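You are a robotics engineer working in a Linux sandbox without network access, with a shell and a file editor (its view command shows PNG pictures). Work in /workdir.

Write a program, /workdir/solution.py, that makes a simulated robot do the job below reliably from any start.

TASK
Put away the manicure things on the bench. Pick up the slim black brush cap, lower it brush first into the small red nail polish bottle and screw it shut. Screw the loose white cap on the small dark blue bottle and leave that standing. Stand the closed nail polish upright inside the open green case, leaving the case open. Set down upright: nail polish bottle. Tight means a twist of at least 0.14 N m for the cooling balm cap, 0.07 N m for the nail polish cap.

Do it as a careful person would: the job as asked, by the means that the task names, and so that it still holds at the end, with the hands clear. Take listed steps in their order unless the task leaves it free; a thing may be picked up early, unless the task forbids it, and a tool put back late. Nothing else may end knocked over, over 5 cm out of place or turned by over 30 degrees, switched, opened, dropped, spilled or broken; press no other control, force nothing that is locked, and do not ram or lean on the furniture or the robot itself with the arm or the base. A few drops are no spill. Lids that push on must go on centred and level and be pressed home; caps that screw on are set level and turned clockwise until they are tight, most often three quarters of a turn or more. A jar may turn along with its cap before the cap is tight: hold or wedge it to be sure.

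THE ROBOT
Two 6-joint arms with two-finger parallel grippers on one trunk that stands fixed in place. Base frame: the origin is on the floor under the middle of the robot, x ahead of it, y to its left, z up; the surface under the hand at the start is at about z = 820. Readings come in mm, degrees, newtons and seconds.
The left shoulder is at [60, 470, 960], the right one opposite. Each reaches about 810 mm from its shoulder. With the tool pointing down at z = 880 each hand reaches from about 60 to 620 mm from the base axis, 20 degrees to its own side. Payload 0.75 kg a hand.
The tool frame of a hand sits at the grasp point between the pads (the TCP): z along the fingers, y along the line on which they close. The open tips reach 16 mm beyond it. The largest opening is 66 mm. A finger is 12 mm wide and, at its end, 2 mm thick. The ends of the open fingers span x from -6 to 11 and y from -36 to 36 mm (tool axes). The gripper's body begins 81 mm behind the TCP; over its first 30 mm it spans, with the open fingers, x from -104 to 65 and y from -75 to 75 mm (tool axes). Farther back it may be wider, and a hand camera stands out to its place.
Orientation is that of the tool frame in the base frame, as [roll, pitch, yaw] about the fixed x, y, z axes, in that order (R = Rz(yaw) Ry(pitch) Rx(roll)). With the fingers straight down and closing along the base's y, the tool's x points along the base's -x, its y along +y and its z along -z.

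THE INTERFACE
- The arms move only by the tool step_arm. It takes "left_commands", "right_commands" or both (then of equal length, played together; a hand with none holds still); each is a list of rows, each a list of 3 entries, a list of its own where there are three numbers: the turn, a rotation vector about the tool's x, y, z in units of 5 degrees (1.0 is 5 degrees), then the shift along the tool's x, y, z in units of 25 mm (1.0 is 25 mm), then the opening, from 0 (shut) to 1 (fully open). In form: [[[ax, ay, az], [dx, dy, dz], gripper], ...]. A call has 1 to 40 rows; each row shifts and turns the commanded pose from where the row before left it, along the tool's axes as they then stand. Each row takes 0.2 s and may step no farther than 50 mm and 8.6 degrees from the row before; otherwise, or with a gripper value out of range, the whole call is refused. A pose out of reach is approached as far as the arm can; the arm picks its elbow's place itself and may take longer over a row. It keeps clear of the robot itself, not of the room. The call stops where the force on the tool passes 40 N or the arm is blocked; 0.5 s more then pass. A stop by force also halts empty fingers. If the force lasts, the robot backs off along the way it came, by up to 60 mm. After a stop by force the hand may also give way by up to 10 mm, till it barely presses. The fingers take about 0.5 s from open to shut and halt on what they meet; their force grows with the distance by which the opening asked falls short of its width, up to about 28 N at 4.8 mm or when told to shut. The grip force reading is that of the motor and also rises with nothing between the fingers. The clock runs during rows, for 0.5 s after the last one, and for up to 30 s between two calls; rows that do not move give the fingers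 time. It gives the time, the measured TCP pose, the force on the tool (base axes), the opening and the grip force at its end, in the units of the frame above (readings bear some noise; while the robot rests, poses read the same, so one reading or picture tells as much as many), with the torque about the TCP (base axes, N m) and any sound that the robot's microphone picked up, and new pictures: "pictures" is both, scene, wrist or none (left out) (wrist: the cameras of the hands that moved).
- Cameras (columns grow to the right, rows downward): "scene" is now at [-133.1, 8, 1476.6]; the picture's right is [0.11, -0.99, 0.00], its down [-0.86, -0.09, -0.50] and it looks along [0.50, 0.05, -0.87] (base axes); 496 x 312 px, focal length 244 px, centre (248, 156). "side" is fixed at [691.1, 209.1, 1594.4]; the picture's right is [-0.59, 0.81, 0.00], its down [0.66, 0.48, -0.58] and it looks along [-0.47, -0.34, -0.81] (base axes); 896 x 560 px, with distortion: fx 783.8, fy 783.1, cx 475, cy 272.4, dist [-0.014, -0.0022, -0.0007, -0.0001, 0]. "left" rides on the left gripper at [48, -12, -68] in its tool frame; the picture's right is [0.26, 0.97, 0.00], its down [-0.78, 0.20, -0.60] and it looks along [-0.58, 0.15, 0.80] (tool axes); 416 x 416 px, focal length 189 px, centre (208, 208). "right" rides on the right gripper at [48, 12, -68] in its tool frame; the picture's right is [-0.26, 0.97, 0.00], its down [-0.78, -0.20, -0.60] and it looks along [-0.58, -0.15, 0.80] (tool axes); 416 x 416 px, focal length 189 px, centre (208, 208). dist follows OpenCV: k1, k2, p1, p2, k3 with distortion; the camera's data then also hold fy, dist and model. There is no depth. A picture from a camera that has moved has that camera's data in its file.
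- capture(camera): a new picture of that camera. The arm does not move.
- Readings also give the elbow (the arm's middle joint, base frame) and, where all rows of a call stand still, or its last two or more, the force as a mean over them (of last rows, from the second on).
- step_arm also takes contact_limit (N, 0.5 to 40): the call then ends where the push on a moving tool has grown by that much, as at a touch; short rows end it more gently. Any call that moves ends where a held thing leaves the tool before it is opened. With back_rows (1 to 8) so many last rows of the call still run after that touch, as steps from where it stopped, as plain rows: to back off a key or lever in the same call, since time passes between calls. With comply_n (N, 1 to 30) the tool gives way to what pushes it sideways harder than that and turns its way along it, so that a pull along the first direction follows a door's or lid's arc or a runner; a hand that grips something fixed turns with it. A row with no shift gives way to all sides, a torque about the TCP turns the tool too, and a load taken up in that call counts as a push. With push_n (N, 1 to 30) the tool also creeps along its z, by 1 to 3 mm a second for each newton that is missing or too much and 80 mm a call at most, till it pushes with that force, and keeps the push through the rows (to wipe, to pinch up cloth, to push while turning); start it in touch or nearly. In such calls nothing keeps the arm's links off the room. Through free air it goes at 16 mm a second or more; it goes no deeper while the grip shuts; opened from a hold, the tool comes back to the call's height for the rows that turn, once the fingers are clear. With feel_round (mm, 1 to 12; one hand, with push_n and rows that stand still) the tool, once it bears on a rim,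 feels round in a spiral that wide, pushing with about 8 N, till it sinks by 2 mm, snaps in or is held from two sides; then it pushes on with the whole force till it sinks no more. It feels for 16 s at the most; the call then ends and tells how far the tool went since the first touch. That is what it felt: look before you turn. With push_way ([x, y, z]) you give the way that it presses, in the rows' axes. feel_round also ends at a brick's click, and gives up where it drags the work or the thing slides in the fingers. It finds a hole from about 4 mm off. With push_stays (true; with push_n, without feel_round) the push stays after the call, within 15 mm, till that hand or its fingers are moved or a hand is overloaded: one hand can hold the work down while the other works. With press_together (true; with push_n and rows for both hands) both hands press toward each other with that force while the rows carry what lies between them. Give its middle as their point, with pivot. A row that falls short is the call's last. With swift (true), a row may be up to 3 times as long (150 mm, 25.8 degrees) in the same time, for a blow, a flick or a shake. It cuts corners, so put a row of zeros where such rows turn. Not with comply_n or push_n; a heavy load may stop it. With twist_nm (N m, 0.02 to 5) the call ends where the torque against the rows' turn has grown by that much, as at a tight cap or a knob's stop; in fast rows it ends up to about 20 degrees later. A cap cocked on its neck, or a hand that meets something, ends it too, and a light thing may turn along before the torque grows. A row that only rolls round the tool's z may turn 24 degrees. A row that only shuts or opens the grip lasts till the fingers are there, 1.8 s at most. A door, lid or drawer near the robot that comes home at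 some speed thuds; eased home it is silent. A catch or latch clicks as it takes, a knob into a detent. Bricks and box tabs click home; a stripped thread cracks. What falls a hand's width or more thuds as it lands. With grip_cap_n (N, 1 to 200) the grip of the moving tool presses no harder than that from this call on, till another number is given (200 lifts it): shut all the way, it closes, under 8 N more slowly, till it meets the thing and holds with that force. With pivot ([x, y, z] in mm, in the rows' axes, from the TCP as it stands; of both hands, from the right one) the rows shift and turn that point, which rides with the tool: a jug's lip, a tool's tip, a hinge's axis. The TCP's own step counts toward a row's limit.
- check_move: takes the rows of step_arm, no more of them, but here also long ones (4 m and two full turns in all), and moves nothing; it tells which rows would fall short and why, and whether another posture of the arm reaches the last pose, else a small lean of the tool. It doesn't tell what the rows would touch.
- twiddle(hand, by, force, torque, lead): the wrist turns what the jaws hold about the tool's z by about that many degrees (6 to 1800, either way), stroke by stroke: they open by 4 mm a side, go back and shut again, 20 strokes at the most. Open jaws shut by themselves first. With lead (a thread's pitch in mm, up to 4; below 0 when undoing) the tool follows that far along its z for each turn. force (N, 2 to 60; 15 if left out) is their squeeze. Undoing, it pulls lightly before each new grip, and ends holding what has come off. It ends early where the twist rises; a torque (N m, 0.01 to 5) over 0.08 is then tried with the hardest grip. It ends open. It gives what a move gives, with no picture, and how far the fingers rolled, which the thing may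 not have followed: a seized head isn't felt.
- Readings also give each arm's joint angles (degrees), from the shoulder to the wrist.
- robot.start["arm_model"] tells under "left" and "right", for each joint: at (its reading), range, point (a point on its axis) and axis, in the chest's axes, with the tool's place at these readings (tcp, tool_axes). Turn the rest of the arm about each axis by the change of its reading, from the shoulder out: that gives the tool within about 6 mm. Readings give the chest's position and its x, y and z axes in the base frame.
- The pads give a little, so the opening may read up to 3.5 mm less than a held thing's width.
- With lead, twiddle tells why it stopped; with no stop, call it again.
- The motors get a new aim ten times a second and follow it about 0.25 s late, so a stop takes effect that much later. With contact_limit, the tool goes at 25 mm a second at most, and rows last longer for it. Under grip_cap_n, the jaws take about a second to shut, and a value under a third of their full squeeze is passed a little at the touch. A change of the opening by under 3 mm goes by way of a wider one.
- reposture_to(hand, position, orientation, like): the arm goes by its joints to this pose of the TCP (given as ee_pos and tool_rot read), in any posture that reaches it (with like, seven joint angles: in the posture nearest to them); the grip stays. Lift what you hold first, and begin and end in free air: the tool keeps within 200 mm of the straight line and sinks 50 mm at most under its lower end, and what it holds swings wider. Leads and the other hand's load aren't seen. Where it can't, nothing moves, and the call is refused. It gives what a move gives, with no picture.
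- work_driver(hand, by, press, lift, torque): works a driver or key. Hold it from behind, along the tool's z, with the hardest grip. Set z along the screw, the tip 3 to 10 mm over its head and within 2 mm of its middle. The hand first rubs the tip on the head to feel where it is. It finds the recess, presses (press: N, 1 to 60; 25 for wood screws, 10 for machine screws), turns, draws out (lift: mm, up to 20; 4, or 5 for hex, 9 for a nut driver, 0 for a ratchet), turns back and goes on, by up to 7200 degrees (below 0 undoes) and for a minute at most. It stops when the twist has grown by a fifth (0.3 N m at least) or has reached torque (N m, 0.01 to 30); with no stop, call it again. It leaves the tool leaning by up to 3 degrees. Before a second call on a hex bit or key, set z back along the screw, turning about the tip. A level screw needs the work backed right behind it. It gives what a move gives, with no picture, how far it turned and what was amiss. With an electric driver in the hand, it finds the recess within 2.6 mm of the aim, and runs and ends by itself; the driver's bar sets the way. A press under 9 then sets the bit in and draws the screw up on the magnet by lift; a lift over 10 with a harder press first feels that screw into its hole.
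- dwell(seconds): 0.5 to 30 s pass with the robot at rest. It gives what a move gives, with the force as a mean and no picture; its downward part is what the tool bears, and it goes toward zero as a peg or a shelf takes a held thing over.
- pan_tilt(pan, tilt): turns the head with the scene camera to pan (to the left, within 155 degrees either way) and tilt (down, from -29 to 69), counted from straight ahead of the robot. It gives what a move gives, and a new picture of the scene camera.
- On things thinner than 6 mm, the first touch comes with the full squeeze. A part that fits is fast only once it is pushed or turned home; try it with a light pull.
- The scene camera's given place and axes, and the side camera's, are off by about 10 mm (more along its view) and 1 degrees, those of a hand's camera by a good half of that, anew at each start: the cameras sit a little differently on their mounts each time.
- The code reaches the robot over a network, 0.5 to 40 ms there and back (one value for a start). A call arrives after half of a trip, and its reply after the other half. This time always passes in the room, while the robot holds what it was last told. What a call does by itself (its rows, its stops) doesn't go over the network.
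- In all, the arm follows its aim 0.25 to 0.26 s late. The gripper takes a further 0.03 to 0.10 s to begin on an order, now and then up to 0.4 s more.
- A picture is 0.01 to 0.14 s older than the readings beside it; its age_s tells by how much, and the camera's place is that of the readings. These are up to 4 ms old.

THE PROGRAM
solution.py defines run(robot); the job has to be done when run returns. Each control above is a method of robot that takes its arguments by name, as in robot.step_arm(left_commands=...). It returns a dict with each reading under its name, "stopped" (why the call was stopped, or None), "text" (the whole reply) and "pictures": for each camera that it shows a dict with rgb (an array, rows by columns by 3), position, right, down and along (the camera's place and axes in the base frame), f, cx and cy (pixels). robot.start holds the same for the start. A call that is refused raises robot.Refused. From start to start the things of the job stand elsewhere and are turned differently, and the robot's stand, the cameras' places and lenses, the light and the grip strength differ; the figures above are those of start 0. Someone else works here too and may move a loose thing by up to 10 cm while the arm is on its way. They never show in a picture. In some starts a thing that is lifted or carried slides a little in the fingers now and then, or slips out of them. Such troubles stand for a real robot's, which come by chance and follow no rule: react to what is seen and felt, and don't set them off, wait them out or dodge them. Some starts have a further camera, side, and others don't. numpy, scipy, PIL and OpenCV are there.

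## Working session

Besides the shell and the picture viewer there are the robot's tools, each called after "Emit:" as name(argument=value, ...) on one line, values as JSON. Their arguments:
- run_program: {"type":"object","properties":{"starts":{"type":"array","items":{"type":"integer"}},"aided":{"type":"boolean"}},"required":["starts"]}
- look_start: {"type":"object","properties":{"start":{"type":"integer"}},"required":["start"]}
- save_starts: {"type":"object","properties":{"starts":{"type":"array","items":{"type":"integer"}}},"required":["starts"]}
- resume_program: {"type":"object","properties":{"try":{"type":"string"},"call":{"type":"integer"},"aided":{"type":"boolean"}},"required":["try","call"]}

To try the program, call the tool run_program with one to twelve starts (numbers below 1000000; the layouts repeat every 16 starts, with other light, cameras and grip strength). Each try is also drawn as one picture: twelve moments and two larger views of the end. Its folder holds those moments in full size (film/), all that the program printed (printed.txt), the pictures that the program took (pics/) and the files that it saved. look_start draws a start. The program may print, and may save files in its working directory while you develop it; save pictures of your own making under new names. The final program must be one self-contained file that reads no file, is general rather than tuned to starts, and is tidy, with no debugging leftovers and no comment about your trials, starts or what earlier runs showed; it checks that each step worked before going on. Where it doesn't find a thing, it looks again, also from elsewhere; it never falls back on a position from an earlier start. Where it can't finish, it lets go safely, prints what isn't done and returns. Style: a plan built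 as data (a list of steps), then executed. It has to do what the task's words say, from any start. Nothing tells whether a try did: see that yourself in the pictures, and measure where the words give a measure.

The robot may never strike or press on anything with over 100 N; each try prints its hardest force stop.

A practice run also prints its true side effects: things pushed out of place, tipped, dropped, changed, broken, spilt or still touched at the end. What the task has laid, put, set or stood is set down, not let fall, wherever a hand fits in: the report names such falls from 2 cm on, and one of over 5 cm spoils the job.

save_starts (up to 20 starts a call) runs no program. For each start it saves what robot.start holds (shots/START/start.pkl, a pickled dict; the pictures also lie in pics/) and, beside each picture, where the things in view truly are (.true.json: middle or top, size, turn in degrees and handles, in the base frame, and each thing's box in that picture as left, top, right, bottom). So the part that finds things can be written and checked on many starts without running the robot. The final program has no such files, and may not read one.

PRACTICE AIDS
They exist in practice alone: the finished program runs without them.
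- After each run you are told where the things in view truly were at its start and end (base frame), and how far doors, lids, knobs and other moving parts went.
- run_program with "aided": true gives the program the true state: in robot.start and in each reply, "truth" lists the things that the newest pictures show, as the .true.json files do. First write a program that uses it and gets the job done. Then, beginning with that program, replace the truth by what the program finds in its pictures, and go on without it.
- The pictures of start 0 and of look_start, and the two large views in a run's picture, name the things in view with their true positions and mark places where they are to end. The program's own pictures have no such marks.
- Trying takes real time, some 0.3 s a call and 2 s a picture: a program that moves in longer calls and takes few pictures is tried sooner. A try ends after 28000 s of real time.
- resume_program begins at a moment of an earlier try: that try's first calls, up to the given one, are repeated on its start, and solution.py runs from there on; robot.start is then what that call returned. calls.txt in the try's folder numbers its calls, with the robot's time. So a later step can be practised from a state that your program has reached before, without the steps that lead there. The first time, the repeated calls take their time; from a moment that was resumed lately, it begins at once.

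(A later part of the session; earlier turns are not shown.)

```bash
cd /workdir; cat src/a_geom.py src/b_robot.py
```

```text
"""Puts away the manicure things: closes the nail polish and the blue bottle, and stands the polish in its case.

The arms are first calibrated on pictures of the bench. Things are found and followed by fitting their
shapes to the hand cameras' pictures. PLAN, at the end of the file, lists the steps of the job.
"""
import collections
import contextlib
import copy
import itertools

import cv2
import numpy as np
from scipy.ndimage import map_coordinates
from scipy.spatial import cKDTree
from scipy.spatial.transform import Rotation

HANDS = ("left", "right")
UP = np.array([0.0, 0.0, 1.0])
DOWN = np.diag([-1.0, 1.0, -1.0])


class Trouble(Exception):
    """A step did not work out."""


# ------------------------------------------------------------------ geometry

def turn(vector):
    """Rotation matrix of a rotation vector in degrees."""
    return cv2.Rodrigues(np.radians(np.asarray(vector, float)))[0]


def turn_of(matrix):
    return Rotation.from_matrix(matrix).as_rotvec(degrees=True)


def yaw(angle):
    return turn([0, 0, angle])


def norm(vector):
    return float(np.linalg.norm(vector))


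def unit(vector):
    return np.asarray(vector, float) / (norm(vector) + 1e-12)


def wrap(angle, period=360.0):
    return (angle + period / 2) % period - period / 2


def bearing(vector):
    return float(np.degrees(np.arctan2(vector[1], vector[0])))


def angle_between(a, b):
    return float(np.degrees(np.arctan2(norm(np.cross(a, b)), np.dot(a, b))))


def swing(a, b):
    """The shortest rotation that takes direction a to direction b."""
    return turn(unit(np.cross(a, b)) * angle_between(a, b))


class Pose:
    """A rigid transform: place p in mm and axes R."""

    def __init__(self, p=(0, 0, 0), R=None):
        self.p = np.array(p, float)
        self.R = np.eye(3) if R is None else np.array(R, float)

    def __matmul__(self, other):
        return Pose(self.p + self.R @ other.p, self.R @ other.R)

    def __call__(self, points):
        return np.asarray(points, float) @ self.R.T + self.p

    def inverse(self):
        return Pose(-self.R.T @ self.p, self.R.T)

    def shifted(self, shift):
        return Pose(self.p + shift, self.R)

    def nudged(self, change):
        """This pose shifted and turned on the spot by the six numbers of a change."""
        return Pose(self.p + change[:3], turn(change[3:]) @ self.R)

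    def backed(self, distance):
        return self.shifted(-distance * self.R[:, 2])

    def toward(self, other, part):
        return Pose(self.p + part * (other.p - self.p),
                    self.R @ turn(part * turn_of(self.R.T @ other.R)))


def least_squares(residuals, x, spread, rounds=4, scale=2.0, centre=None):
    """Robust Gauss-Newton fit with a Gaussian prior; gives the fit and its covariance."""
    x = np.array(x, float)
    spread = np.asarray(spread, float)
    centre = x.copy() if centre is None else centre
    for _ in range(rounds):
        r = residuals(x)
        J = np.stack([(residuals(x + 1e-3 * e) - r) / 1e-3 for e in np.eye(len(x))], 1)
        w = 1 / (1 + (r / scale) ** 2)
        H = J.T @ (J * w[:, None]) + np.diag(spread ** -2)
        x = x - np.linalg.solve(H, J.T @ (w * r) + (x - centre) / spread ** 2)
    return x, np.linalg.inv(H)


# ---------------------------------------------------------------- kinematics

class Chain:
    """The six joints of one arm: waist, shoulder, elbow and a spherical wrist."""

    def __init__(self, model, chest):
        used = [j for j, axis in enumerate(model["axis"]) if norm(axis) > 0.5]
        self.used = used
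        points = np.array(model["point"])[used] + chest
        self.limits = np.array(model["range"])[used]
        self.shoulder = points[1]
        self.upper = norm(points[2] - points[1])
        self.fore = norm(points[4] - points[2])
        self.hand = norm(np.array(model["tcp"]) + chest - points[4])
        self.sense = np.sign(model["axis"][used[0]][2])
        rise = (points[2] - points[1])[2] / self.upper
        ahead = np.cross(model["axis"][used[1]], UP) @ (points[2] - points[1])
        self.crook = np.sign(ahead) * np.degrees(np.arccos(rise)) - model["at"][used[1]]

    def links(self, q):
        """The elbow's place, the wrist's place and the tool's pose at joint angles q."""
        s = self.sense
        R = yaw(s * q[0])
        elbow = self.shoulder + R @ turn([0, q[1] + self.crook, 0])[:, 2] * self.upper
        R = R @ turn([0, q[1] + q[2], 0])
        wrist = elbow + R[:, 2] * self.fore
        R = R @ yaw(s * q[3]) @ turn([0, q[4], 0]) @ yaw(s * q[5])
        return elbow, wrist, Pose(wrist + R[:, 2] * self.hand, R)

    def forward(self, q):
        return self.links(q)[2]

    def stretch(self, pose):
        """How far the wrist is from the arm's full stretch, in mm."""
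        return self.upper + self.fore - norm(pose.p - pose.R[:, 2] * self.hand - self.shoulder)

    def inverse(self, pose):
        """Joint angles for a pose, elbow up and wrist bent down."""
        d = pose.p - pose.R[:, 2] * self.hand - self.shoulder
        a, b, c = self.upper, self.fore, min(norm(d), self.upper + self.fore - 0.01)
        heading = bearing(d)
        bend = np.degrees(np.arccos(np.clip((c * c - a * a - b * b) / (2 * a * b), -1, 1)))
        lean = angle_between(d, UP) - np.degrees(np.arcsin(b * np.sin(np.radians(bend)) / c))
        W = (yaw(heading) @ turn([0, lean + bend, 0])).T @ pose.R
        s = self.sense
        return np.array([s * heading, lean - self.crook, bend + self.crook,
                         s * bearing(W[:, 2]), angle_between(W[:, 2], UP),
                         s * bearing([-W[2, 0], W[2, 1]])])


# ----------------------------------------------------------------- the robot

FULL_OPEN = 66.0
BLOCKED = 10.0  # the cost from which a pose or a way counts as impossible
ROLL_END = 166.0
JOINT_LAG = np.array([0.09, 0.72, 0.29, 0.08, 0.18, 0.15])  # degrees lost to friction
JOINT_FINE = np.array([0.06, 0.06, 0.1, 0.04, 0.04, 0.4])  # degrees not worth a move


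def camera_pose(picture):
    axes = np.c_[picture["right"], picture["down"], picture["along"]]
    return Pose(picture["position"], Rotation.from_matrix(axes).as_matrix())


class Arm:
    """One arm with its calibration: the pose readings' bias, joint offsets, sag and the hand camera's mount."""

    def __init__(self, hand, start):
        self.hand = hand
        self.side = 1.0 if hand == "left" else -1.0
        self.chain = Chain(start["arm_model"][hand], np.round(start["chest position"]))
        self.bias, self.errors = np.zeros(6), np.zeros(len(CALIBRATION_SPREAD))
        self.read(start)
        self.slack, self.unmet = np.zeros(6), np.zeros(6)
        self.grip = self.width
        self.mount = self.reading.inverse() @ camera_pose(start["pictures"][hand])

    def read(self, reply):
        axes = Rotation.from_euler("xyz", reply[self.hand + "_tool_rot"], degrees=True)
        self.reading = Pose(reply[self.hand + "_ee_pos"], axes.as_matrix())
        self.q = self.chain.inverse(self.reading.nudged(self.bias))
        self.width = reply[self.hand + "_width"]
        self.force = np.array(reply.get(self.hand + "_mean force", reply[self.hand + "_force"]))
        self.moment = np.array(reply[self.hand + "_moment"])

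    def joints_by(self, camera):
        """The joint readings that a picture's given camera pose stands for."""
        return self.chain.inverse(camera @ self.mount.inverse())

    def align(self, views):
        """Fit the bias and the mount, so that the readings agree with the views' given camera poses."""
        def misfit(x):
            gaps = [(view.reading.nudged(x[:6]) @ self.mount.nudged(x[6:])).inverse() @ view.given for view in views]
            return np.concatenate([np.r_[gap.p / 0.15, turn_of(gap.R) / 0.04] for gap in gaps])

        x = least_squares(misfit, np.zeros(12), np.repeat([1, 0.1, 1.5, 0.15], 3))[0]
        self.bias, self.mount = x[:6], self.mount.nudged(x[6:])
        for view in views:
            view.q = self.joints_by(view.given)

    def offsets(self, q, errors=None):
        """What has to be added to the read joint angles q to get the true ones."""
        e = self.errors if errors is None else errors
        fore, hand = np.sin(np.radians([q[1] + q[2], q[1] + q[2] + q[4]]))
        bracket = np.radians(q[5])
        sag = [0, e[12] * np.sin(np.radians(q[1])), e[13] * (fore - 1),
               e[14] * np.sin(bracket), e[15] * hand + e[16] * np.cos(bracket), 0]
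        return e[:6] + sag

    def tool_at(self, q, errors=None):
        return self.chain.forward(q + self.offsets(q, errors))

    def eye(self, errors=None):
        """The camera's pose in the tool frame."""
        return self.mount.nudged((self.errors if errors is None else errors)[6:12])

    @property
    def pose(self):
        return self.tool_at(self.q)

    @property
    def aim(self):
        """The joint angles that the motors are pulling toward."""
        return self.q + self.slack

    @property
    def roll(self):
        """How far the last joint has turned clockwise."""
        return self.chain.sense * self.q[5]

    @property
    def torque(self):
        """The last motor's clockwise torque, friction included."""
        return -self.moment @ self.chain.forward(self.q).R[:, 2]

    def holds(self, grip):
        return self.grip == 0 and self.width > 0.45 * grip.width

    def joints_for(self, pose):
        """The joint readings at which the tool truly has this pose."""
        q = self.chain.inverse(pose)
        q = q - self.offsets(q - self.errors[:6])
        q[5] = wrap(q[5])
        return q

    def strain(self, pose):
        """How awkward a pose is for the arm: near 0 if easy, BLOCKED or more if out of reach."""
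        spare = self.chain.stretch(pose)
        if not 10 < spare < 400:
            return BLOCKED
        q = self.joints_for(pose)
        low, high = self.chain.limits.T
        if q[4] < 16 or abs(q[3]) > 90 or np.any((q < low + 4) | (q > high - 4)):
            return BLOCKED
        return (max(0, 35 - spare) / 25) ** 2 + 0.4 * (q[3] / 60) ** 2 + (max(0, 35 - q[4]) / 25) ** 2

    def reaches(self, pose):
        return self.strain(pose) < BLOCKED

    def heading(self, place):
        return bearing(np.asarray(place)[:2] - self.chain.shoulder[:2])

    def facing(self, place, lean=0.0, roll=0.0, swerve=0.0):
        """A pose at a place, fingers down, leaning away from the shoulder and rolled clockwise."""
        return Pose(place, yaw(self.heading(place) + swerve) @ turn([0, -lean, 0]) @ DOWN @ yaw(roll))

    def path(self, q, speed, start=None):
        """Joint aims along a straight line from the present aim to q, one for each row."""
        start = self.aim if start is None else start
        plain = np.array([1, 1, 1, 1, 1, 0])
        a, b = self.chain.forward(start * plain), self.chain.forward(q * plain)
        swung, rolled = norm(turn_of(a.R.T @ b.R)), abs(q[5] - start[5])
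        rows = int(max(norm(b.p - a.p) / (0.2 * speed), (swung + rolled) / 7.2)) + 1
        aims = [self.chain.inverse(a.toward(b, part)) + (start + part * (q - start)) * (1 - plain)
                for part in np.arange(1, rows + 1) / rows]
        return list(np.clip(aims, *(self.chain.limits + [1, -1]).T))

    def path_to(self, q, speed, start=None):
        """Joint aims that end at the readings q, allowing for each joint's friction."""
        way = q - (self.q if start is None else start)
        kept = self.aim if start is None else q
        return self.path(np.where(abs(way) > JOINT_FINE, q + JOINT_LAG * np.sign(way), kept), speed, start)

    def rows(self, aims):
        """Rows for step_arm that pass through these aims, and the slack that they leave in the joints."""
        rows, last, q = [], self.chain.forward(self.aim), self.q
        for aim in aims:
            pose = self.chain.forward(aim)
            step = last.inverse() @ pose
            rows.append([list(turn_of(step.R) / 5), list(step.p / 25),
                         float(np.clip(self.grip / FULL_OPEN, 0, 1))])
            last, q = pose, np.clip(q, aim - JOINT_LAG, aim + JOINT_LAG)
        return rows, aims[-1] - q


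class Rig:
    """Both arms, moved in true coordinates."""

    def __init__(self, robot):
        self.robot = robot
        self.arms = [Arm(hand, robot.start) for hand in HANDS]

    def other(self, arm):
        return self.arms[arm is self.arms[0]]

    def play(self, paths, rest=0, **options):
        """Play joint aims for one or both arms."""
        length = max(len(aims) for aims in paths.values()) + rest
        plays = {arm: arm.rows(aims + [aims[-1]] * (length - len(aims))) for arm, aims in paths.items()}
        for first in range(0, length, 40):
            commands = {arm.hand + "_commands": rows[first:first + 40] for arm, (rows, _) in plays.items()}
            try:
                reply = self.robot.step_arm(**commands, **options)
            except self.robot.Refused as refusal:
                raise Trouble(f"a move was refused: {refusal}")
            for arm in self.arms:
                arm.read(reply)
            for arm, (_, slack) in plays.items():
                arm.slack = slack * (not reply["stopped"])
            if reply["stopped"]:
                raise Trouble("a move was " + reply["stopped"])
        for arm, aims in paths.items():
            arm.unmet = arm.unmet + aims[-1] - arm.aim

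    @contextlib.contextmanager
    def touching(self, arm):
        """For moves that end in a touch: what the arm could not follow is then taken back, so that it won't press."""
        arm.unmet = np.zeros(6)
        yield
        aims = arm.path(arm.aim, 120, start=arm.aim + arm.unmet)
        arm.slack, slack = arm.slack + arm.unmet, arm.slack
        self.play({arm: aims})
        arm.slack = slack

    def move(self, goals, speed=120.0, rest=1):
        """Move in a straight line to {arm: pose}."""
        self.play({arm: arm.path_to(arm.joints_for(pose), speed) for arm, pose in goals.items()}, rest)

    def shift(self, arm, shift, point=(0, 0, 0), level=False, speed=40.0):
        """Shift a point of the tool without turning the aim; if level, the height is left to itself."""
        aim, goal, step = arm.chain.forward(arm.aim), arm.pose(point) + shift, np.zeros(3)
        for _ in range(25):
            q = arm.chain.inverse(aim.shifted(step))
            reached = arm.tool_at(np.clip(arm.q, q - JOINT_LAG, q + JOINT_LAG))
            step += 0.7 * (goal - reached(point)) * [1, 1, not level]
        self.play({arm: arm.path(arm.chain.inverse(aim.shifted(step)), speed)})

    def settle(self, arm, pose, within=0.6, height=1.2, point=(0, 0, 0), speed=50.0, tries=9):
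        """Move until a point of the tool lies so near to where the pose puts it, across and in height."""
        bearing_up = arm.force[2]
        for n in range(tries):
            off, askew = pose(point) - arm.pose(point), norm(turn_of(arm.pose.R.T @ pose.R))
            if norm(off) > 40 or askew > (1.2 if n < 2 else 3.0):
                self.move({arm: pose}, speed)
            elif norm(off[:2]) > within or abs(off[2]) > height:
                self.shift(arm, off, point, level=abs(off[2]) < height, speed=speed)
            else:
                return
            if arm.force[2] > max(bearing_up, 0) + 24:
                self.shift(arm, UP * 6)
                raise Trouble("the hand met something")

    def twist(self, arm, degrees, rest=1, **options):
        """Roll the tool clockwise."""
        rolls = np.linspace(0, degrees, int(degrees / 8) + 2)[1:]
        self.play({arm: [arm.aim + [0, 0, 0, 0, 0, arm.chain.sense * roll] for roll in rolls]}, rest, **options)

    def pause(self, arm):
        self.play({arm: [arm.aim]}, 3)

    def set_grip(self, arm, width):
        arm.grip = width
        self.pause(arm)

    def look(self, arm):
        """A view from a hand's camera, whose place also tells how the arm has crept since its last move."""
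        picture, aim = self.robot.capture(camera=arm.hand)["pictures"][arm.hand], arm.aim
        arm.q = arm.joints_by(camera_pose(picture))
        arm.slack = aim - arm.q
        return View(arm, picture)
```

Emit:
run_program(starts=[128,129,130,131,132,133,134,135])

```text
start 128: the program ran to its end; ended at 468 s after 352 calls; force stops 0; side effects: none; picture: runs/056_start128/film.png
truly, at the start (base frame, mm): nail polish bottle middle [462.0, -185.0, 837.0], turned -163.0 degrees; cooling balm bottle middle [430.0, -12.0, 854.0], turned -52.0 degrees; travel soap case top [339.0, 160.0, 823.0], turned 179.0 degrees; travel soap case lid middle [338.0, 108.0, 887.0], turned to 120.0 degrees (shut 0.0, open 140.0); travel soap case middle [339.0, 160.0, 838.0], turned 179.0 degrees; cooling balm cap middle [340.0, 0.0, 829.0], turned -90.0 degrees; nail polish cap middle [400.0, -200.0, 850.0], turned -90.0 degrees; hand soap pump middle [554.0, 250.0, 975.0], slid to -0.0 (shut 0.0, open 12.0); lipstick cap middle [540.0, -270.0, 871.0], turned -90.0 degrees; hand soap bottle middle [565.0, 250.0, 886.0], turned -90.0 degrees; makeup sponge middle [555.0, -200.0, 834.0]; lipstick middle [540.0, -270.0, 853.0], turned -90.0 degrees; mouthwash cap middle [555.0, 370.0, 982.0], turned -90.0 degrees; wax pot middle [590.0, -72.0, 864.0], turned -110.0 degrees; gel nail tip middle [640.0, 117.0, 849.0], turned -90.0 degrees; gel nail tip middle [640.0, 155.0, 849.0], turned -90.0 degrees
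truly, at the end (base frame, mm): nail polish bottle middle [339.0, 163.0, 841.0], turned -162.0 degrees; cooling balm bottle middle [430.0, -11.0, 854.0], turned -93.0 degrees; travel soap case top [339.0, 160.0, 823.0], turned 179.0 degrees; nail polish cap middle [339.0, 163.0, 862.0], turned -29.0 degrees; mouthwash cap middle [555.0, 370.0, 982.0], turned -90.0 degrees; travel soap case middle [339.0, 160.0, 838.0], turned 179.0 degrees; mouthwash bottle middle [555.0, 370.0, 904.0], turned -90.0 degrees; hand soap pump middle [554.0, 250.0, 975.0], slid to -0.0 (shut 0.0, open 12.0); towel tongs middle [522.0, -455.0, 828.0], turned -90.0 degrees; lipstick cap middle [540.0, -270.0, 871.0], turned -90.0 degrees; travel soap case lid middle [338.0, 108.0, 887.0], turned to 120.1 degrees (shut 0.0, open 140.0); lipstick middle [540.0, -270.0, 853.0], turned -90.0 degrees; sprung arm of the tongs middle [549.0, -470.0, 828.0], turned to 12.0 degrees (shut 0.0, open 12.0); hand soap bottle middle [565.0, 250.0, 886.0], turned -90.0 degrees; toothbrush middle [525.0, 534.0, 827.0], turned -86.0 degrees; makeup sponge middle [555.0, -200.0, 834.0]
truly, parts that move: travel soap case lid turns from 0 (shut) to 140 (open) degrees: 120 at the start, 120 to 120.1 on the way, 120.1 at the end; hand soap pump slides from 0 (shut) to 12 (open) mm: -0 at the start, -0 to -0 on the way, -0 at the end; sprung arm of the tongs turns from 0 (shut) to 12 (open) degrees: 12 at the start, 12 to 12 on the way, 12 at the end; toothbrush key slides from 0 (shut) to 3 (open) mm: -0 at the start, -0 to -0 on the way, -0 at the end; right bench drawer slides from 0 (shut) to 400 (open) mm: 0 at the start, 0 to 0 on the way, 0 at the end; wax warmer dial turns from 0 (shut) to 180 (open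) degrees: 0 at the start, 0 to 0 on the way, 0 at the end; middle bench drawer slides from 0 (shut) to 400 (open) mm: 0 at the start, 0 to 0 on the way, 0 at the end
The job is done.

start 129: the program ran to its end; ended at 414 s after 305 calls; force stops 0; side effects: none; picture: runs/056_start129/film.png
truly, at the start (base frame, mm): nail polish bottle middle [363.0, -170.0, 837.0], turned -97.0 degrees; cooling balm bottle middle [465.0, 43.0, 854.0], turned 151.0 degrees; travel soap case top [366.0, 170.0, 823.0], turned 77.0 degrees; travel soap case lid middle [315.0, 181.0, 887.0], turned to 120.0 degrees (shut 0.0, open 140.0); travel soap case middle [366.0, 170.0, 838.0], turned 77.0 degrees; cooling balm cap middle [390.0, 0.0, 829.0], turned -90.0 degrees; nail polish cap middle [450.0, -200.0, 850.0], turned -90.0 degrees; hand soap pump middle [604.0, 250.0, 975.0], slid to -0.0 (shut 0.0, open 12.0); hand soap bottle middle [615.0, 250.0, 886.0], turned -90.0 degrees; mouthwash cap middle [605.0, 370.0, 982.0], turned -90.0 degrees; mouthwash bottle middle [605.0, 370.0, 904.0], turned -90.0 degrees; gel nail tip middle [690.0, 136.0, 849.0], turned -90.0 degrees; gel nail tip middle [690.0, 155.0, 849.0], turned -90.0 degrees; gel nail tip middle [690.0, 117.0, 849.0], turned -90.0 degrees; gel nail tip middle [690.0, 174.0, 849.0], turned -90.0 degrees; gel nail tip middle [690.0, 193.0, 849.0], turned -90.0 degrees
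truly, at the end (base frame, mm): nail polish bottle middle [370.0, 169.0, 841.0], turned 41.0 degrees; cooling balm bottle middle [467.0, 41.0, 854.0], turned 137.0 degrees; travel soap case top [366.0, 170.0, 823.0], turned 77.0 degrees; travel soap case lid middle [316.0, 181.0, 887.0], turned to 120.1 degrees (shut 0.0, open 140.0); nail polish cap middle [370.0, 169.0, 862.0], turned 48.0 degrees; travel soap case middle [366.0, 170.0, 838.0], turned 77.0 degrees; mouthwash cap middle [605.0, 370.0, 982.0], turned -90.0 degrees; mouthwash bottle middle [605.0, 370.0, 904.0], turned -90.0 degrees; hand soap pump middle [604.0, 250.0, 975.0], slid to -0.0 (shut 0.0, open 12.0); towel tongs middle [572.0, -455.0, 828.0], turned -90.0 degrees; lipstick cap middle [590.0, -270.0, 871.0], turned -90.0 degrees; lipstick middle [590.0, -270.0, 853.0], turned -90.0 degrees; sprung arm of the tongs middle [599.0, -470.0, 828.0], turned to 12.0 degrees (shut 0.0, open 12.0); toothbrush middle [575.0, 534.0, 827.0], turned -86.0 degrees; hand soap bottle middle [615.0, 250.0, 886.0], turned -90.0 degrees; makeup sponge middle [605.0, -200.0, 834.0]
truly, parts that move: travel soap case lid turns from 0 (shut) to 140 (open) degrees: 120 at the start, 120 to 120.1 on the way, 120.1 at the end; hand soap pump slides from 0 (shut) to 12 (open) mm: -0 at the start, -0 to -0 on the way, -0 at the end; sprung arm of the tongs turns from 0 (shut) to 12 (open) degrees: 12 at the start, 12 to 12 on the way, 12 at the end; right bench drawer slides from 0 (shut) to 400 (open) mm: 0 at the start, 0 to 0 on the way, 0 at the end; toothbrush key slides from 0 (shut) to 3 (open) mm: -0 at the start, -0 to -0 on the way, -0 at the end; middle bench drawer slides from 0 (shut) to 400 (open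) mm: 0 at the start, 0 to 0 on the way, 0 at the end; wax warmer dial turns from 0 (shut) to 180 (open) degrees: 0 at the start, 0 to 0 on the way, 0 at the end; straightener arm turns from -9 (shut) to 0 (open) degrees: -9 at the start, -9 to -9 on the way, -9 at the end
The job is done.

start 130: the program ran to its end; ended at 609 s after 478 calls; force stops 0; side effects: none; picture: runs/056_start130/film.png
truly, at the start (base frame, mm): nail polish bottle middle [434.0, -89.0, 837.0], turned 98.0 degrees; cooling balm bottle middle [484.0, -51.0, 854.0], turned -102.0 degrees; travel soap case top [477.0, 217.0, 823.0], turned -65.0 degrees; cooling balm cap middle [390.0, 0.0, 829.0], turned -90.0 degrees; nail polish cap middle [450.0, -200.0, 850.0], turned -90.0 degrees; travel soap case middle [477.0, 217.0, 838.0], turned -65.0 degrees; travel soap case lid middle [524.0, 239.0, 887.0], turned to 120.0 degrees (shut 0.0, open 140.0); hand soap pump middle [604.0, 250.0, 975.0], slid to -0.0 (shut 0.0, open 12.0); hand soap bottle middle [615.0, 250.0, 886.0], turned -90.0 degrees; lipstick cap middle [590.0, -270.0, 871.0], turned -90.0 degrees; lipstick middle [590.0, -270.0, 853.0], turned -90.0 degrees; makeup sponge middle [605.0, -200.0, 834.0]; wax pot middle [640.0, -72.0, 864.0], turned -110.0 degrees; mouthwash bottle middle [605.0, 370.0, 904.0], turned -90.0 degrees; middle bench drawer middle [510.0, 149.0, 669.0], slid to 0.0 (shut 0.0, open 400.0); nail tip stand middle [690.0, 155.0, 833.0], turned -90.0 degrees
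truly, at the end (base frame, mm): nail polish bottle middle [474.0, 218.0, 841.0], turned 150.0 degrees; cooling balm bottle middle [483.0, -53.0, 854.0], turned -11.0 degrees; travel soap case top [477.0, 217.0, 823.0], turned -66.0 degrees; nail polish cap middle [474.0, 218.0, 862.0], turned -39.0 degrees; travel soap case lid middle [524.0, 238.0, 887.0], turned to 120.1 degrees (shut 0.0, open 140.0); travel soap case middle [477.0, 217.0, 838.0], turned -66.0 degrees; mouthwash cap middle [605.0, 370.0, 982.0], turned -90.0 degrees; mouthwash bottle middle [605.0, 370.0, 904.0], turned -90.0 degrees; hand soap pump middle [604.0, 250.0, 975.0], slid to -0.0 (shut 0.0, open 12.0); towel tongs middle [572.0, -455.0, 828.0], turned -90.0 degrees; lipstick cap middle [590.0, -270.0, 871.0], turned -90.0 degrees; lipstick middle [590.0, -270.0, 853.0], turned -90.0 degrees; toothbrush middle [575.0, 534.0, 827.0], turned -86.0 degrees; sprung arm of the tongs middle [599.0, -470.0, 828.0], turned to 12.0 degrees (shut 0.0, open 12.0); hand soap bottle middle [615.0, 250.0, 886.0], turned -90.0 degrees; cooling balm cap middle [483.0, -53.0, 882.0], turned -90.0 degrees
truly, parts that move: travel soap case lid turns from 0 (shut) to 140 (open) degrees: 120 at the start, 120 to 120.1 on the way, 120.1 at the end; hand soap pump slides from 0 (shut) to 12 (open) mm: -0 at the start, -0 to -0 on the way, -0 at the end; middle bench drawer slides from 0 (shut) to 400 (open) mm: 0 at the start, 0 to 0 on the way, 0 at the end; sprung arm of the tongs turns from 0 (shut) to 12 (open) degrees: 12 at the start, 12 to 12 on the way, 12 at the end; toothbrush key slides from 0 (shut) to 3 (open) mm: -0 at the start, -0 to -0 on the way, -0 at the end; right bench drawer slides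 from 0 (shut) to 400 (open) mm: 0 at the start, 0 to 0 on the way, 0 at the end; wax warmer dial turns from 0 (shut) to 180 (open) degrees: 0 at the start, 0 to 0 on the way, 0 at the end
Could not make room for the blue bottle: the blue bottle can't be made out in the fingers.
Could not find the things: a move was stopped in row 2 (right hand): the held thing left the tool; the commanded pose is now the measured one.
Could not right what has fallen: a move was stopped in row 2 (right hand): the held thing left the tool; the commanded pose is now the measured one.
Could not leave the blue bottle standing in its place: the blue bottle can't be made out in the fingers.
Could not find the things: a move was stopped in row 1 (right hand): the held thing left the tool; the commanded pose is now the measured one.
The job is done.

start 131: the program ran to its end; ended at 396 s after 263 calls; force stops 0; side effects: none; picture: runs/056_start131/film.png
truly, at the start (base frame, mm): nail polish bottle middle [456.0, 37.0, 837.0], turned 172.0 degrees; cooling balm bottle middle [394.0, -43.0, 854.0], turned 140.0 degrees; travel soap case top [362.0, 250.0, 823.0], turned -97.0 degrees; travel soap case lid middle [414.0, 244.0, 887.0], turned to 120.0 degrees (shut 0.0, open 140.0); nail polish cap middle [400.0, -200.0, 850.0], turned -90.0 degrees; cooling balm cap middle [340.0, 0.0, 829.0], turned -90.0 degrees; travel soap case middle [362.0, 250.0, 838.0], turned -97.0 degrees; hand soap pump middle [554.0, 250.0, 975.0], slid to -0.0 (shut 0.0, open 12.0); lipstick cap middle [540.0, -270.0, 871.0], turned -90.0 degrees; hand soap bottle middle [565.0, 250.0, 886.0], turned -90.0 degrees; mouthwash cap middle [555.0, 370.0, 982.0], turned -90.0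 degrees; makeup sponge middle [555.0, -200.0, 834.0]; lipstick middle [540.0, -270.0, 853.0], turned -90.0 degrees; wax pot middle [590.0, -72.0, 864.0], turned -110.0 degrees; mouthwash bottle middle [555.0, 370.0, 904.0], turned -90.0 degrees
truly, at the end (base frame, mm): nail polish bottle middle [362.0, 249.0, 841.0], turned -91.0 degrees; cooling balm bottle middle [395.0, -39.0, 854.0], turned -50.0 degrees; travel soap case top [363.0, 250.0, 823.0], turned -97.0 degrees; nail polish cap middle [362.0, 249.0, 862.0], turned -33.0 degrees; travel soap case lid middle [414.0, 244.0, 887.0], turned to 120.1 degrees (shut 0.0, open 140.0); travel soap case middle [363.0, 250.0, 838.0], turned -97.0 degrees; mouthwash cap middle [555.0, 370.0, 982.0], turned -90.0 degrees; mouthwash bottle middle [555.0, 370.0, 904.0], turned -90.0 degrees; hand soap pump middle [554.0, 250.0, 975.0], slid to -0.0 (shut 0.0, open 12.0); towel tongs middle [522.0, -455.0, 828.0], turned -90.0 degrees; lipstick cap middle [540.0, -270.0, 871.0], turned -90.0 degrees; lipstick middle [540.0, -270.0, 853.0], turned -90.0 degrees; sprung arm of the tongs middle [548.0, -470.0, 828.0], turned to 12.0 degrees (shut 0.0, open 12.0); hand soap bottle middle [565.0, 250.0, 886.0], turned -90.0 degrees; toothbrush middle [525.0, 534.0, 827.0], turned -86.0 degrees; makeup sponge middle [555.0, -200.0, 834.0]
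truly, parts that move: travel soap case lid turns from 0 (shut) to 140 (open) degrees: 120 at the start, 120 to 120.1 on the way, 120.1 at the end; hand soap pump slides from 0 (shut) to 12 (open) mm: -0 at the start, -0 to -0 on the way, -0 at the end; sprung arm of the tongs turns from 0 (shut) to 12 (open) degrees: 12 at the start, 12 to 12 on the way, 12 at the end; toothbrush key slides from 0 (shut) to 3 (open) mm: -0 at the start, -0 to -0 on the way, -0 at the end; middle bench drawer slides from 0 (shut) to 400 (open) mm: 0 at the start, 0 to 0 on the way, 0 at the end; wax warmer dial turns from 0 (shut) to 180 (open) degrees: 0 at the start, 0 to 0 on the way, 0 at the end; right bench drawer slides from 0 (shut) to 400 (open) mm: 0 at the start, 0 to 0 on the way, 0 at the end
The job is done.

start 132: the program ran to its end; ended at 381 s after 272 calls; force stops 0; side effects: none; picture: runs/056_start132/film.png
truly, at the start (base frame, mm): nail polish bottle middle [462.0, -155.0, 837.0], turned 57.0 degrees; cooling balm bottle middle [391.0, -80.0, 854.0], turned 12.0 degrees; travel soap case top [395.0, 282.0, 823.0], turned -165.0 degrees; travel soap case lid middle [408.0, 232.0, 887.0], turned to 120.0 degrees (shut 0.0, open 140.0); nail polish cap middle [450.0, -200.0, 850.0], turned -90.0 degrees; cooling balm cap middle [390.0, 0.0, 829.0], turned -90.0 degrees; travel soap case middle [395.0, 282.0, 838.0], turned -165.0 degrees; hand soap pump middle [604.0, 250.0, 975.0], slid to -0.0 (shut 0.0, open 12.0); lipstick cap middle [590.0, -270.0, 871.0], turned -90.0 degrees; makeup sponge middle [605.0, -200.0, 834.0]; lipstick middle [590.0, -270.0, 853.0], turned -90.0 degrees; mouthwash cap middle [605.0, 370.0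, 982.0], turned -90.0 degrees; hand soap bottle middle [615.0, 250.0, 886.0], turned -90.0 degrees; wax pot middle [640.0, -72.0, 864.0], turned -110.0 degrees; mouthwash bottle middle [605.0, 370.0, 904.0], turned -90.0 degrees; middle bench drawer middle [510.0, 149.0, 669.0], slid to 0.0 (shut 0.0, open 400.0)
truly, at the end (base frame, mm): nail polish bottle middle [395.0, 284.0, 841.0], turned -3.0 degrees; cooling balm bottle middle [387.0, -78.0, 854.0], turned 134.0 degrees; travel soap case top [395.0, 282.0, 823.0], turned -165.0 degrees; nail polish cap middle [395.0, 284.0, 862.0], turned 44.0 degrees; travel soap case lid middle [408.0, 232.0, 887.0], turned to 120.1 degrees (shut 0.0, open 140.0); travel soap case middle [395.0, 282.0, 838.0], turned -165.0 degrees; mouthwash cap middle [605.0, 370.0, 982.0], turned -90.0 degrees; mouthwash bottle middle [605.0, 370.0, 904.0], turned -90.0 degrees; hand soap pump middle [604.0, 250.0, 975.0], slid to -0.0 (shut 0.0, open 12.0); towel tongs middle [572.0, -455.0, 828.0], turned -90.0 degrees; cooling balm cap middle [387.0, -78.0, 882.0], turned -171.0 degrees; lipstick cap middle [590.0, -270.0, 871.0], turned -90.0 degrees; lipstick middle [590.0, -270.0, 853.0], turned -90.0 degrees; toothbrush middle [575.0, 534.0, 827.0], turned -86.0 degrees; sprung arm of the tongs middle [599.0, -470.0, 828.0], turned to 12.0 degrees (shut 0.0, open 12.0); hand soap bottle middle [615.0, 250.0, 886.0], turned -90.0 degrees
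truly, parts that move: travel soap case lid turns from 0 (shut) to 140 (open) degrees: 120 at the start, 120 to 120.1 on the way, 120.1 at the end; hand soap pump slides from 0 (shut) to 12 (open) mm: -0 at the start, -0 to -0 on the way, -0 at the end; middle bench drawer slides from 0 (shut) to 400 (open) mm: 0 at the start, 0 to 0 on the way, 0 at the end; sprung arm of the tongs turns from 0 (shut) to 12 (open) degrees: 12 at the start, 12 to 12 on the way, 12 at the end; toothbrush key slides from 0 (shut) to 3 (open) mm: -0 at the start, -0 to -0 on the way, -0 at the end; wax warmer dial turns from 0 (shut) to 180 (open) degrees: 0 at the start, 0 to 0 on the way, 0 at the end; right bench drawer slides from 0 (shut) to 400 (open) mm: 0 at the start, 0 to 0 on the way, 0 at the end
The job is done.

start 133: the program ran to its end; ended at 115 s after 80 calls; force stops 0; side effects: none; picture: runs/056_start133/film.png
truly, at the start (base frame, mm): nail polish bottle middle [347.0, -192.0, 837.0], turned -17.0 degrees; cooling balm bottle middle [415.0, -32.0, 854.0], turned -173.0 degrees; travel soap case top [433.0, 166.0, 823.0], turned -99.0 degrees; travel soap case lid middle [484.0, 158.0, 887.0], turned to 120.0 degrees (shut 0.0, open 140.0); nail polish cap middle [400.0, -200.0, 850.0], turned -90.0 degrees; travel soap case middle [433.0, 166.0, 838.0], turned -99.0 degrees; cooling balm cap middle [340.0, 0.0, 829.0], turned -90.0 degrees; hand soap pump middle [554.0, 250.0, 975.0], slid to -0.0 (shut 0.0, open 12.0); hand soap bottle middle [565.0, 250.0, 886.0], turned -90.0 degrees; lipstick cap middle [540.0, -270.0, 871.0], turned -90.0 degrees; mouthwash cap middle [555.0, 370.0, 982.0], turned -90.0 degrees; lipstick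 middle [540.0, -270.0, 853.0], turned -90.0 degrees; makeup sponge middle [555.0, -200.0, 834.0]; mouthwash bottle middle [555.0, 370.0, 904.0], turned -90.0 degrees; gel nail tip middle [640.0, 136.0, 849.0], turned -90.0 degrees; gel nail tip middle [640.0, 155.0, 849.0], turned -90.0 degrees
truly, at the end (base frame, mm): nail polish bottle middle [373.0, -258.0, 837.0], turned -12.0 degrees; cooling balm bottle middle [415.0, -32.0, 854.0], turned -173.0 degrees; travel soap case top [433.0, 166.0, 823.0], turned -99.0 degrees; mouthwash cap middle [555.0, 370.0, 982.0], turned -90.0 degrees; mouthwash bottle middle [555.0, 370.0, 904.0], turned -90.0 degrees; hand soap pump middle [554.0, 250.0, 975.0], slid to -0.0 (shut 0.0, open 12.0); towel tongs middle [522.0, -455.0, 828.0], turned -90.0 degrees; travel soap case middle [433.0, 166.0, 838.0], turned -99.0 degrees; lipstick cap middle [540.0, -270.0, 871.0], turned -90.0 degrees; travel soap case lid middle [484.0, 158.0, 887.0], turned to 120.0 degrees (shut 0.0, open 140.0); nail polish cap middle [413.0, -173.0, 828.0], turned -16.0 degrees; hand soap bottle middle [565.0, 250.0, 886.0], turned -90.0 degrees; lipstick middle [540.0, -270.0, 853.0], turned -90.0 degrees; toothbrush middle [525.0, 534.0, 827.0], turned -86.0 degrees; sprung arm of the tongs middle [548.0, -470.0, 828.0], turned to 12.0 degrees (shut 0.0, open 12.0); makeup sponge middle [555.0, -200.0, 834.0]
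truly, parts that move: travel soap case lid turns from 0 (shut) to 140 (open) degrees: 120 at the start, 120 to 120 on the way, 120 at the end; hand soap pump slides from 0 (shut) to 12 (open) mm: -0 at the start, -0 to -0 on the way, -0 at the end; sprung arm of the tongs turns from 0 (shut) to 12 (open) degrees: 12 at the start, 12 to 12 on the way, 12 at the end; toothbrush key slides from 0 (shut) to 3 (open) mm: -0 at the start, -0 to -0 on the way, -0 at the end; right bench drawer slides from 0 (shut) to 400 (open) mm: 0 at the start, 0 to 0 on the way, 0 at the end; middle bench drawer slides from 0 (shut) to 400 (open) mm: 0 at the start, 0 to 0 on the way, 0 at the end
Could not lower the brush cap into the nail polish: the nail polish is not as it was.
Could not make room for the nail polish: no hand can get at the nail polish.
Could not make room for the nail polish: no hand can get at the nail polish.
Could not make room for the nail polish: no hand can get at the nail polish.
Could not make room for the nail polish: no hand can get at the nail polish.
Could not make room for the nail polish: no hand can get at the nail polish.
Could not make room for the nail polish: no hand can get at the nail polish.
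Not done: make room for the nail polish; lower the brush cap into the nail polish; screw the brush cap on; tighten the brush cap; set the nail polish down; make room for the blue bottle; put the white cap on the blue bottle; screw the white cap on; tighten the white cap; leave the blue bottle standing in its place; stand the nail polish in the case; put the blue bottle back if its place was taken; see that the blue bottle still stands.

start 134: the program ran to its end; ended at 407 s after 306 calls; force stops 0; side effects: none; picture: runs/056_start134/film.png
truly, at the start (base frame, mm): nail polish bottle middle [339.0, -17.0, 837.0], turned 13.0 degrees; cooling balm bottle middle [538.0, 101.0, 854.0], turned 39.0 degrees; travel soap case top [376.0, 307.0, 823.0], turned -49.0 degrees; travel soap case lid middle [415.0, 341.0, 887.0], turned to 120.0 degrees (shut 0.0, open 140.0); hand soap pump middle [554.0, 300.0, 975.0], slid to -0.0 (shut 0.0, open 12.0); nail polish cap middle [400.0, -150.0, 850.0], turned -90.0 degrees; travel soap case middle [376.0, 307.0, 838.0], turned -49.0 degrees; cooling balm cap middle [340.0, 50.0, 829.0], turned -90.0 degrees; hand soap bottle middle [565.0, 300.0, 886.0], turned -90.0 degrees; mouthwash bottle middle [555.0, 420.0, 904.0], turned -90.0 degrees; lipstick cap middle [540.0, -220.0, 871.0], turned -90.0 degrees; gel nail tip middle [640.0, 205.0, 849.0], turned -90.0 degrees; gel nail tip middle [640.0, 186.0, 849.0], turned -90.0 degrees; lipstick middle [540.0, -220.0, 853.0], turned -90.0 degrees; gel nail tip middle [640.0, 167.0, 849.0], turned -90.0 degrees; makeup sponge middle [555.0, -150.0, 834.0]
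truly, at the end (base frame, mm): nail polish bottle middle [375.0, 304.0, 841.0], turned 104.0 degrees; cooling balm bottle middle [524.0, 101.0, 854.0], turned -62.0 degrees; travel soap case top [377.0, 307.0, 823.0], turned -49.0 degrees; nail polish cap middle [375.0, 304.0, 862.0], turned -16.0 degrees; travel soap case lid middle [416.0, 341.0, 887.0], turned to 120.1 degrees (shut 0.0, open 140.0); travel soap case middle [377.0, 307.0, 838.0], turned -49.0 degrees; mouthwash cap middle [555.0, 420.0, 982.0], turned -90.0 degrees; hand soap pump middle [554.0, 300.0, 975.0], slid to -0.0 (shut 0.0, open 12.0); mouthwash bottle middle [555.0, 420.0, 904.0], turned -90.0 degrees; towel tongs middle [522.0, -405.0, 828.0], turned -90.0 degrees; hand soap bottle middle [565.0, 300.0, 886.0], turned -90.0 degrees; sprung arm of the tongs middle [549.0, -420.0, 828.0], turned to 12.0 degrees (shut 0.0, open 12.0); lipstick cap middle [540.0, -220.0, 871.0], turned -90.0 degrees; lipstick middle [540.0, -220.0, 853.0], turned -90.0 degrees; toothbrush middle [525.0, 584.0, 827.0], turned -86.0 degrees; cooling balm cap middle [524.0, 101.0, 882.0], turned 4.0 degrees
truly, parts that move: travel soap case lid turns from 0 (shut) to 140 (open) degrees: 120 at the start, 120 to 120.1 on the way, 120.1 at the end; hand soap pump slides from 0 (shut) to 12 (open) mm: -0 at the start, -0 to -0 on the way, -0 at the end; sprung arm of the tongs turns from 0 (shut) to 12 (open) degrees: 12 at the start, 12 to 12 on the way, 12 at the end; right bench drawer slides from 0 (shut) to 400 (open) mm: 0 at the start, 0 to 0 on the way, 0 at the end; toothbrush key slides from 0 (shut) to 3 (open) mm: -0 at the start, -0 to -0 on the way, -0 at the end; middle bench drawer slides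 from 0 (shut) to 400 (open) mm: 0 at the start, 0 to 0 on the way, 0 at the end; wax warmer dial turns from 0 (shut) to 180 (open) degrees: 0 at the start, 0 to 0 on the way, 0 at the end
The job is done.

start 135: the program ran to its end; ended at 392 s after 277 calls; force stops 0; side effects: none; picture: runs/056_start135/film.png
truly, at the start (base frame, mm): nail polish bottle middle [416.0, -96.0, 837.0], turned -74.0 degrees; cooling balm bottle middle [369.0, 121.0, 854.0], turned 98.0 degrees; travel soap case top [393.0, 254.0, 823.0], turned 38.0 degrees; nail polish cap middle [400.0, -150.0, 850.0], turned -90.0 degrees; cooling balm cap middle [340.0, 50.0, 829.0], turned -90.0 degrees; travel soap case lid middle [361.0, 295.0, 887.0], turned to 120.0 degrees (shut 0.0, open 140.0); lipstick cap middle [540.0, -220.0, 871.0], turned -90.0 degrees; travel soap case middle [393.0, 254.0, 838.0], turned 38.0 degrees; makeup sponge middle [555.0, -150.0, 834.0]; hand soap pump middle [554.0, 300.0, 975.0], slid to -0.0 (shut 0.0, open 12.0); lipstick middle [540.0, -220.0, 853.0], turned -90.0 degrees; wax pot middle [590.0, -22.0, 864.0], turned -110.0 degrees; mouthwash cap middle [555.0, 420.0, 982.0], turned -90.0 degrees; hand soap bottle middle [565.0, 300.0, 886.0], turned -90.0 degrees; face cream lid middle [680.0, -170.0, 866.0], turned -90.0 degrees; face cream jar middle [680.0, -170.0, 844.0], turned -90.0 degrees
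truly, at the end (base frame, mm): nail polish bottle middle [395.0, 251.0, 841.0], turned 168.0 degrees; cooling balm bottle middle [371.0, 121.0, 854.0], turned -138.0 degrees; travel soap case top [394.0, 254.0, 823.0], turned 38.0 degrees; travel soap case lid middle [361.0, 294.0, 887.0], turned to 120.1 degrees (shut 0.0, open 140.0); nail polish cap middle [395.0, 251.0, 862.0], turned 18.0 degrees; travel soap case middle [394.0, 254.0, 838.0], turned 38.0 degrees; mouthwash cap middle [555.0, 420.0, 982.0], turned -90.0 degrees; hand soap pump middle [554.0, 300.0, 975.0], slid to -0.0 (shut 0.0, open 12.0); mouthwash bottle middle [555.0, 420.0, 904.0], turned -90.0 degrees; towel tongs middle [522.0, -405.0, 828.0], turned -90.0 degrees; cooling balm cap middle [371.0, 121.0, 882.0], turned -55.0 degrees; hand soap bottle middle [565.0, 300.0, 886.0], turned -90.0 degrees; sprung arm of the tongs middle [549.0, -420.0, 828.0], turned to 12.0 degrees (shut 0.0, open 12.0); lipstick cap middle [540.0, -220.0, 871.0], turned -90.0 degrees; lipstick middle [540.0, -220.0, 853.0], turned -90.0 degrees; toothbrush middle [525.0, 584.0, 827.0], turned -86.0 degrees
truly, parts that move: travel soap case lid turns from 0 (shut) to 140 (open) degrees: 120 at the start, 120 to 120.1 on the way, 120.1 at the end; hand soap pump slides from 0 (shut) to 12 (open) mm: -0 at the start, -0 to -0 on the way, -0 at the end; sprung arm of the tongs turns from 0 (shut) to 12 (open) degrees: 12 at the start, 12 to 12 on the way, 12 at the end; toothbrush key slides from 0 (shut) to 3 (open) mm: -0 at the start, -0 to -0 on the way, -0 at the end; right bench drawer slides from 0 (shut) to 400 (open) mm: 0 at the start, 0 to 0 on the way, 0 at the end; middle bench drawer slides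 from 0 (shut) to 400 (open) mm: 0 at the start, 0 to 0 on the way, 0 at the end
The job is done.
```

```bash
cd /workdir; ls runs/056_start133 runs/056_start133/pics; cat runs/056_start133/calls.txt | cut -c1-150
```

```text
runs/056_start133:
calls.txt
film
film.png
pics
printed.txt
solution.py

runs/056_start133/pics:
000_left.json
000_left.png
000_right.json
000_right.png
000_scene.json
000_scene.png
000_side.json
000_side.png
002_left.json
002_left.png
003_right.json
003_right.png
005_left.json
005_left.png
006_right.json
006_right.png
009_left.json
009_left.png
010_right.json
010_right.png
012_left.json
012_left.png
013_right.json
013_right.png
015_left.json
015_left.png
016_right.json
016_right.png
019_left.json
019_left.png
020_right.json
020_right.png
022_left.json
022_left.png
023_right.json
023_right.png
026_left.json
026_left.png
027_right.json
027_right.png
031_right.json
031_right.png
044_right.json
044_right.png
048_left.json
048_left.png
050_left.json
050_left.png
052_left.json
052_left.png
055_left.json
055_left.png
057_left.json
057_left.png
059_left.json
059_left.png
062_left.json
062_left.png
066_left.json
066_left.png
068_left.json
068_left.png
070_left.json
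070_left.png
073_left.json
073_left.png
075_left.json
075_left.png
077_left.json
077_left.png
080_left.json
080_left.png
084_right.json
084_right.png
094_right.json
094_right.png
1 2.2 s step_arm
2 2.2 s capture
3 2.2 s capture
4 4.2 s step_arm
5 4.2 s capture
6 4.3 s capture
7 6.5 s step_arm
8 6.5 s capture
9 6.5 s capture
10 8.3 s step_arm
11 8.3 s capture
12 8.4 s capture
13 11.0 s step_arm
14 11.0 s capture
15 11.1 s capture
16 17.0 s step_arm
17 17.1 s capture
18 17.1 s capture
19 21.1 s step_arm
20 21.1 s capture
21 21.2 s capture
22 24.9 s step_arm
23 25.0 s capture
24 25.0 s capture
25 33.8 s step_arm
26 38.0 s step_arm
27 38.0 s capture
28 39.5 s step_arm
29 40.3 s step_arm
30 41.0 s step_arm
31 41.8 s step_arm
32 42.5 s step_arm
33 44.0 s step_arm
34 45.3 s step_arm
35 46.3 s step_arm
36 52.4 s step_arm
37 52.5 s capture
38 55.0 s step_arm
39 59.1 s step_arm
40 59.2 s capture
41 61.5 s step_arm
42 61.5 s capture
43 63.1 s step_arm
44 63.1 s capture
45 64.9 s step_arm
46 64.9 s capture
47 67.1 s step_arm
48 67.1 s capture
49 68.9 s step_arm
50 68.9 s capture
51 71.7 s step_arm
52 71.7 s capture
53 76.4 s step_arm
54 80.5 s step_arm
55 80.5 s capture
56 82.7 s step_arm
57 82.7 s capture
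58 84.3 s step_arm
59 84.3 s capture
60 86.0 s step_arm
61 86.1 s capture
62 88.0 s step_arm
63 88.0 s capture
64 89.8 s step_arm
65 89.8 s capture
66 92.4 s step_arm
67 92.4 s capture
68 97.1 s step_arm
69 103.7 s step_arm
70 103.7 s capture
71 104.7 s step_arm
72 105.4 s step_arm
73 106.2 s step_arm
74 106.9 s step_arm
75 107.6 s step_arm
76 108.3 s step_arm
77 109.9 s step_arm
78 112.0 s step_arm
79 112.0 s capture
80 115.1 s step_arm
```

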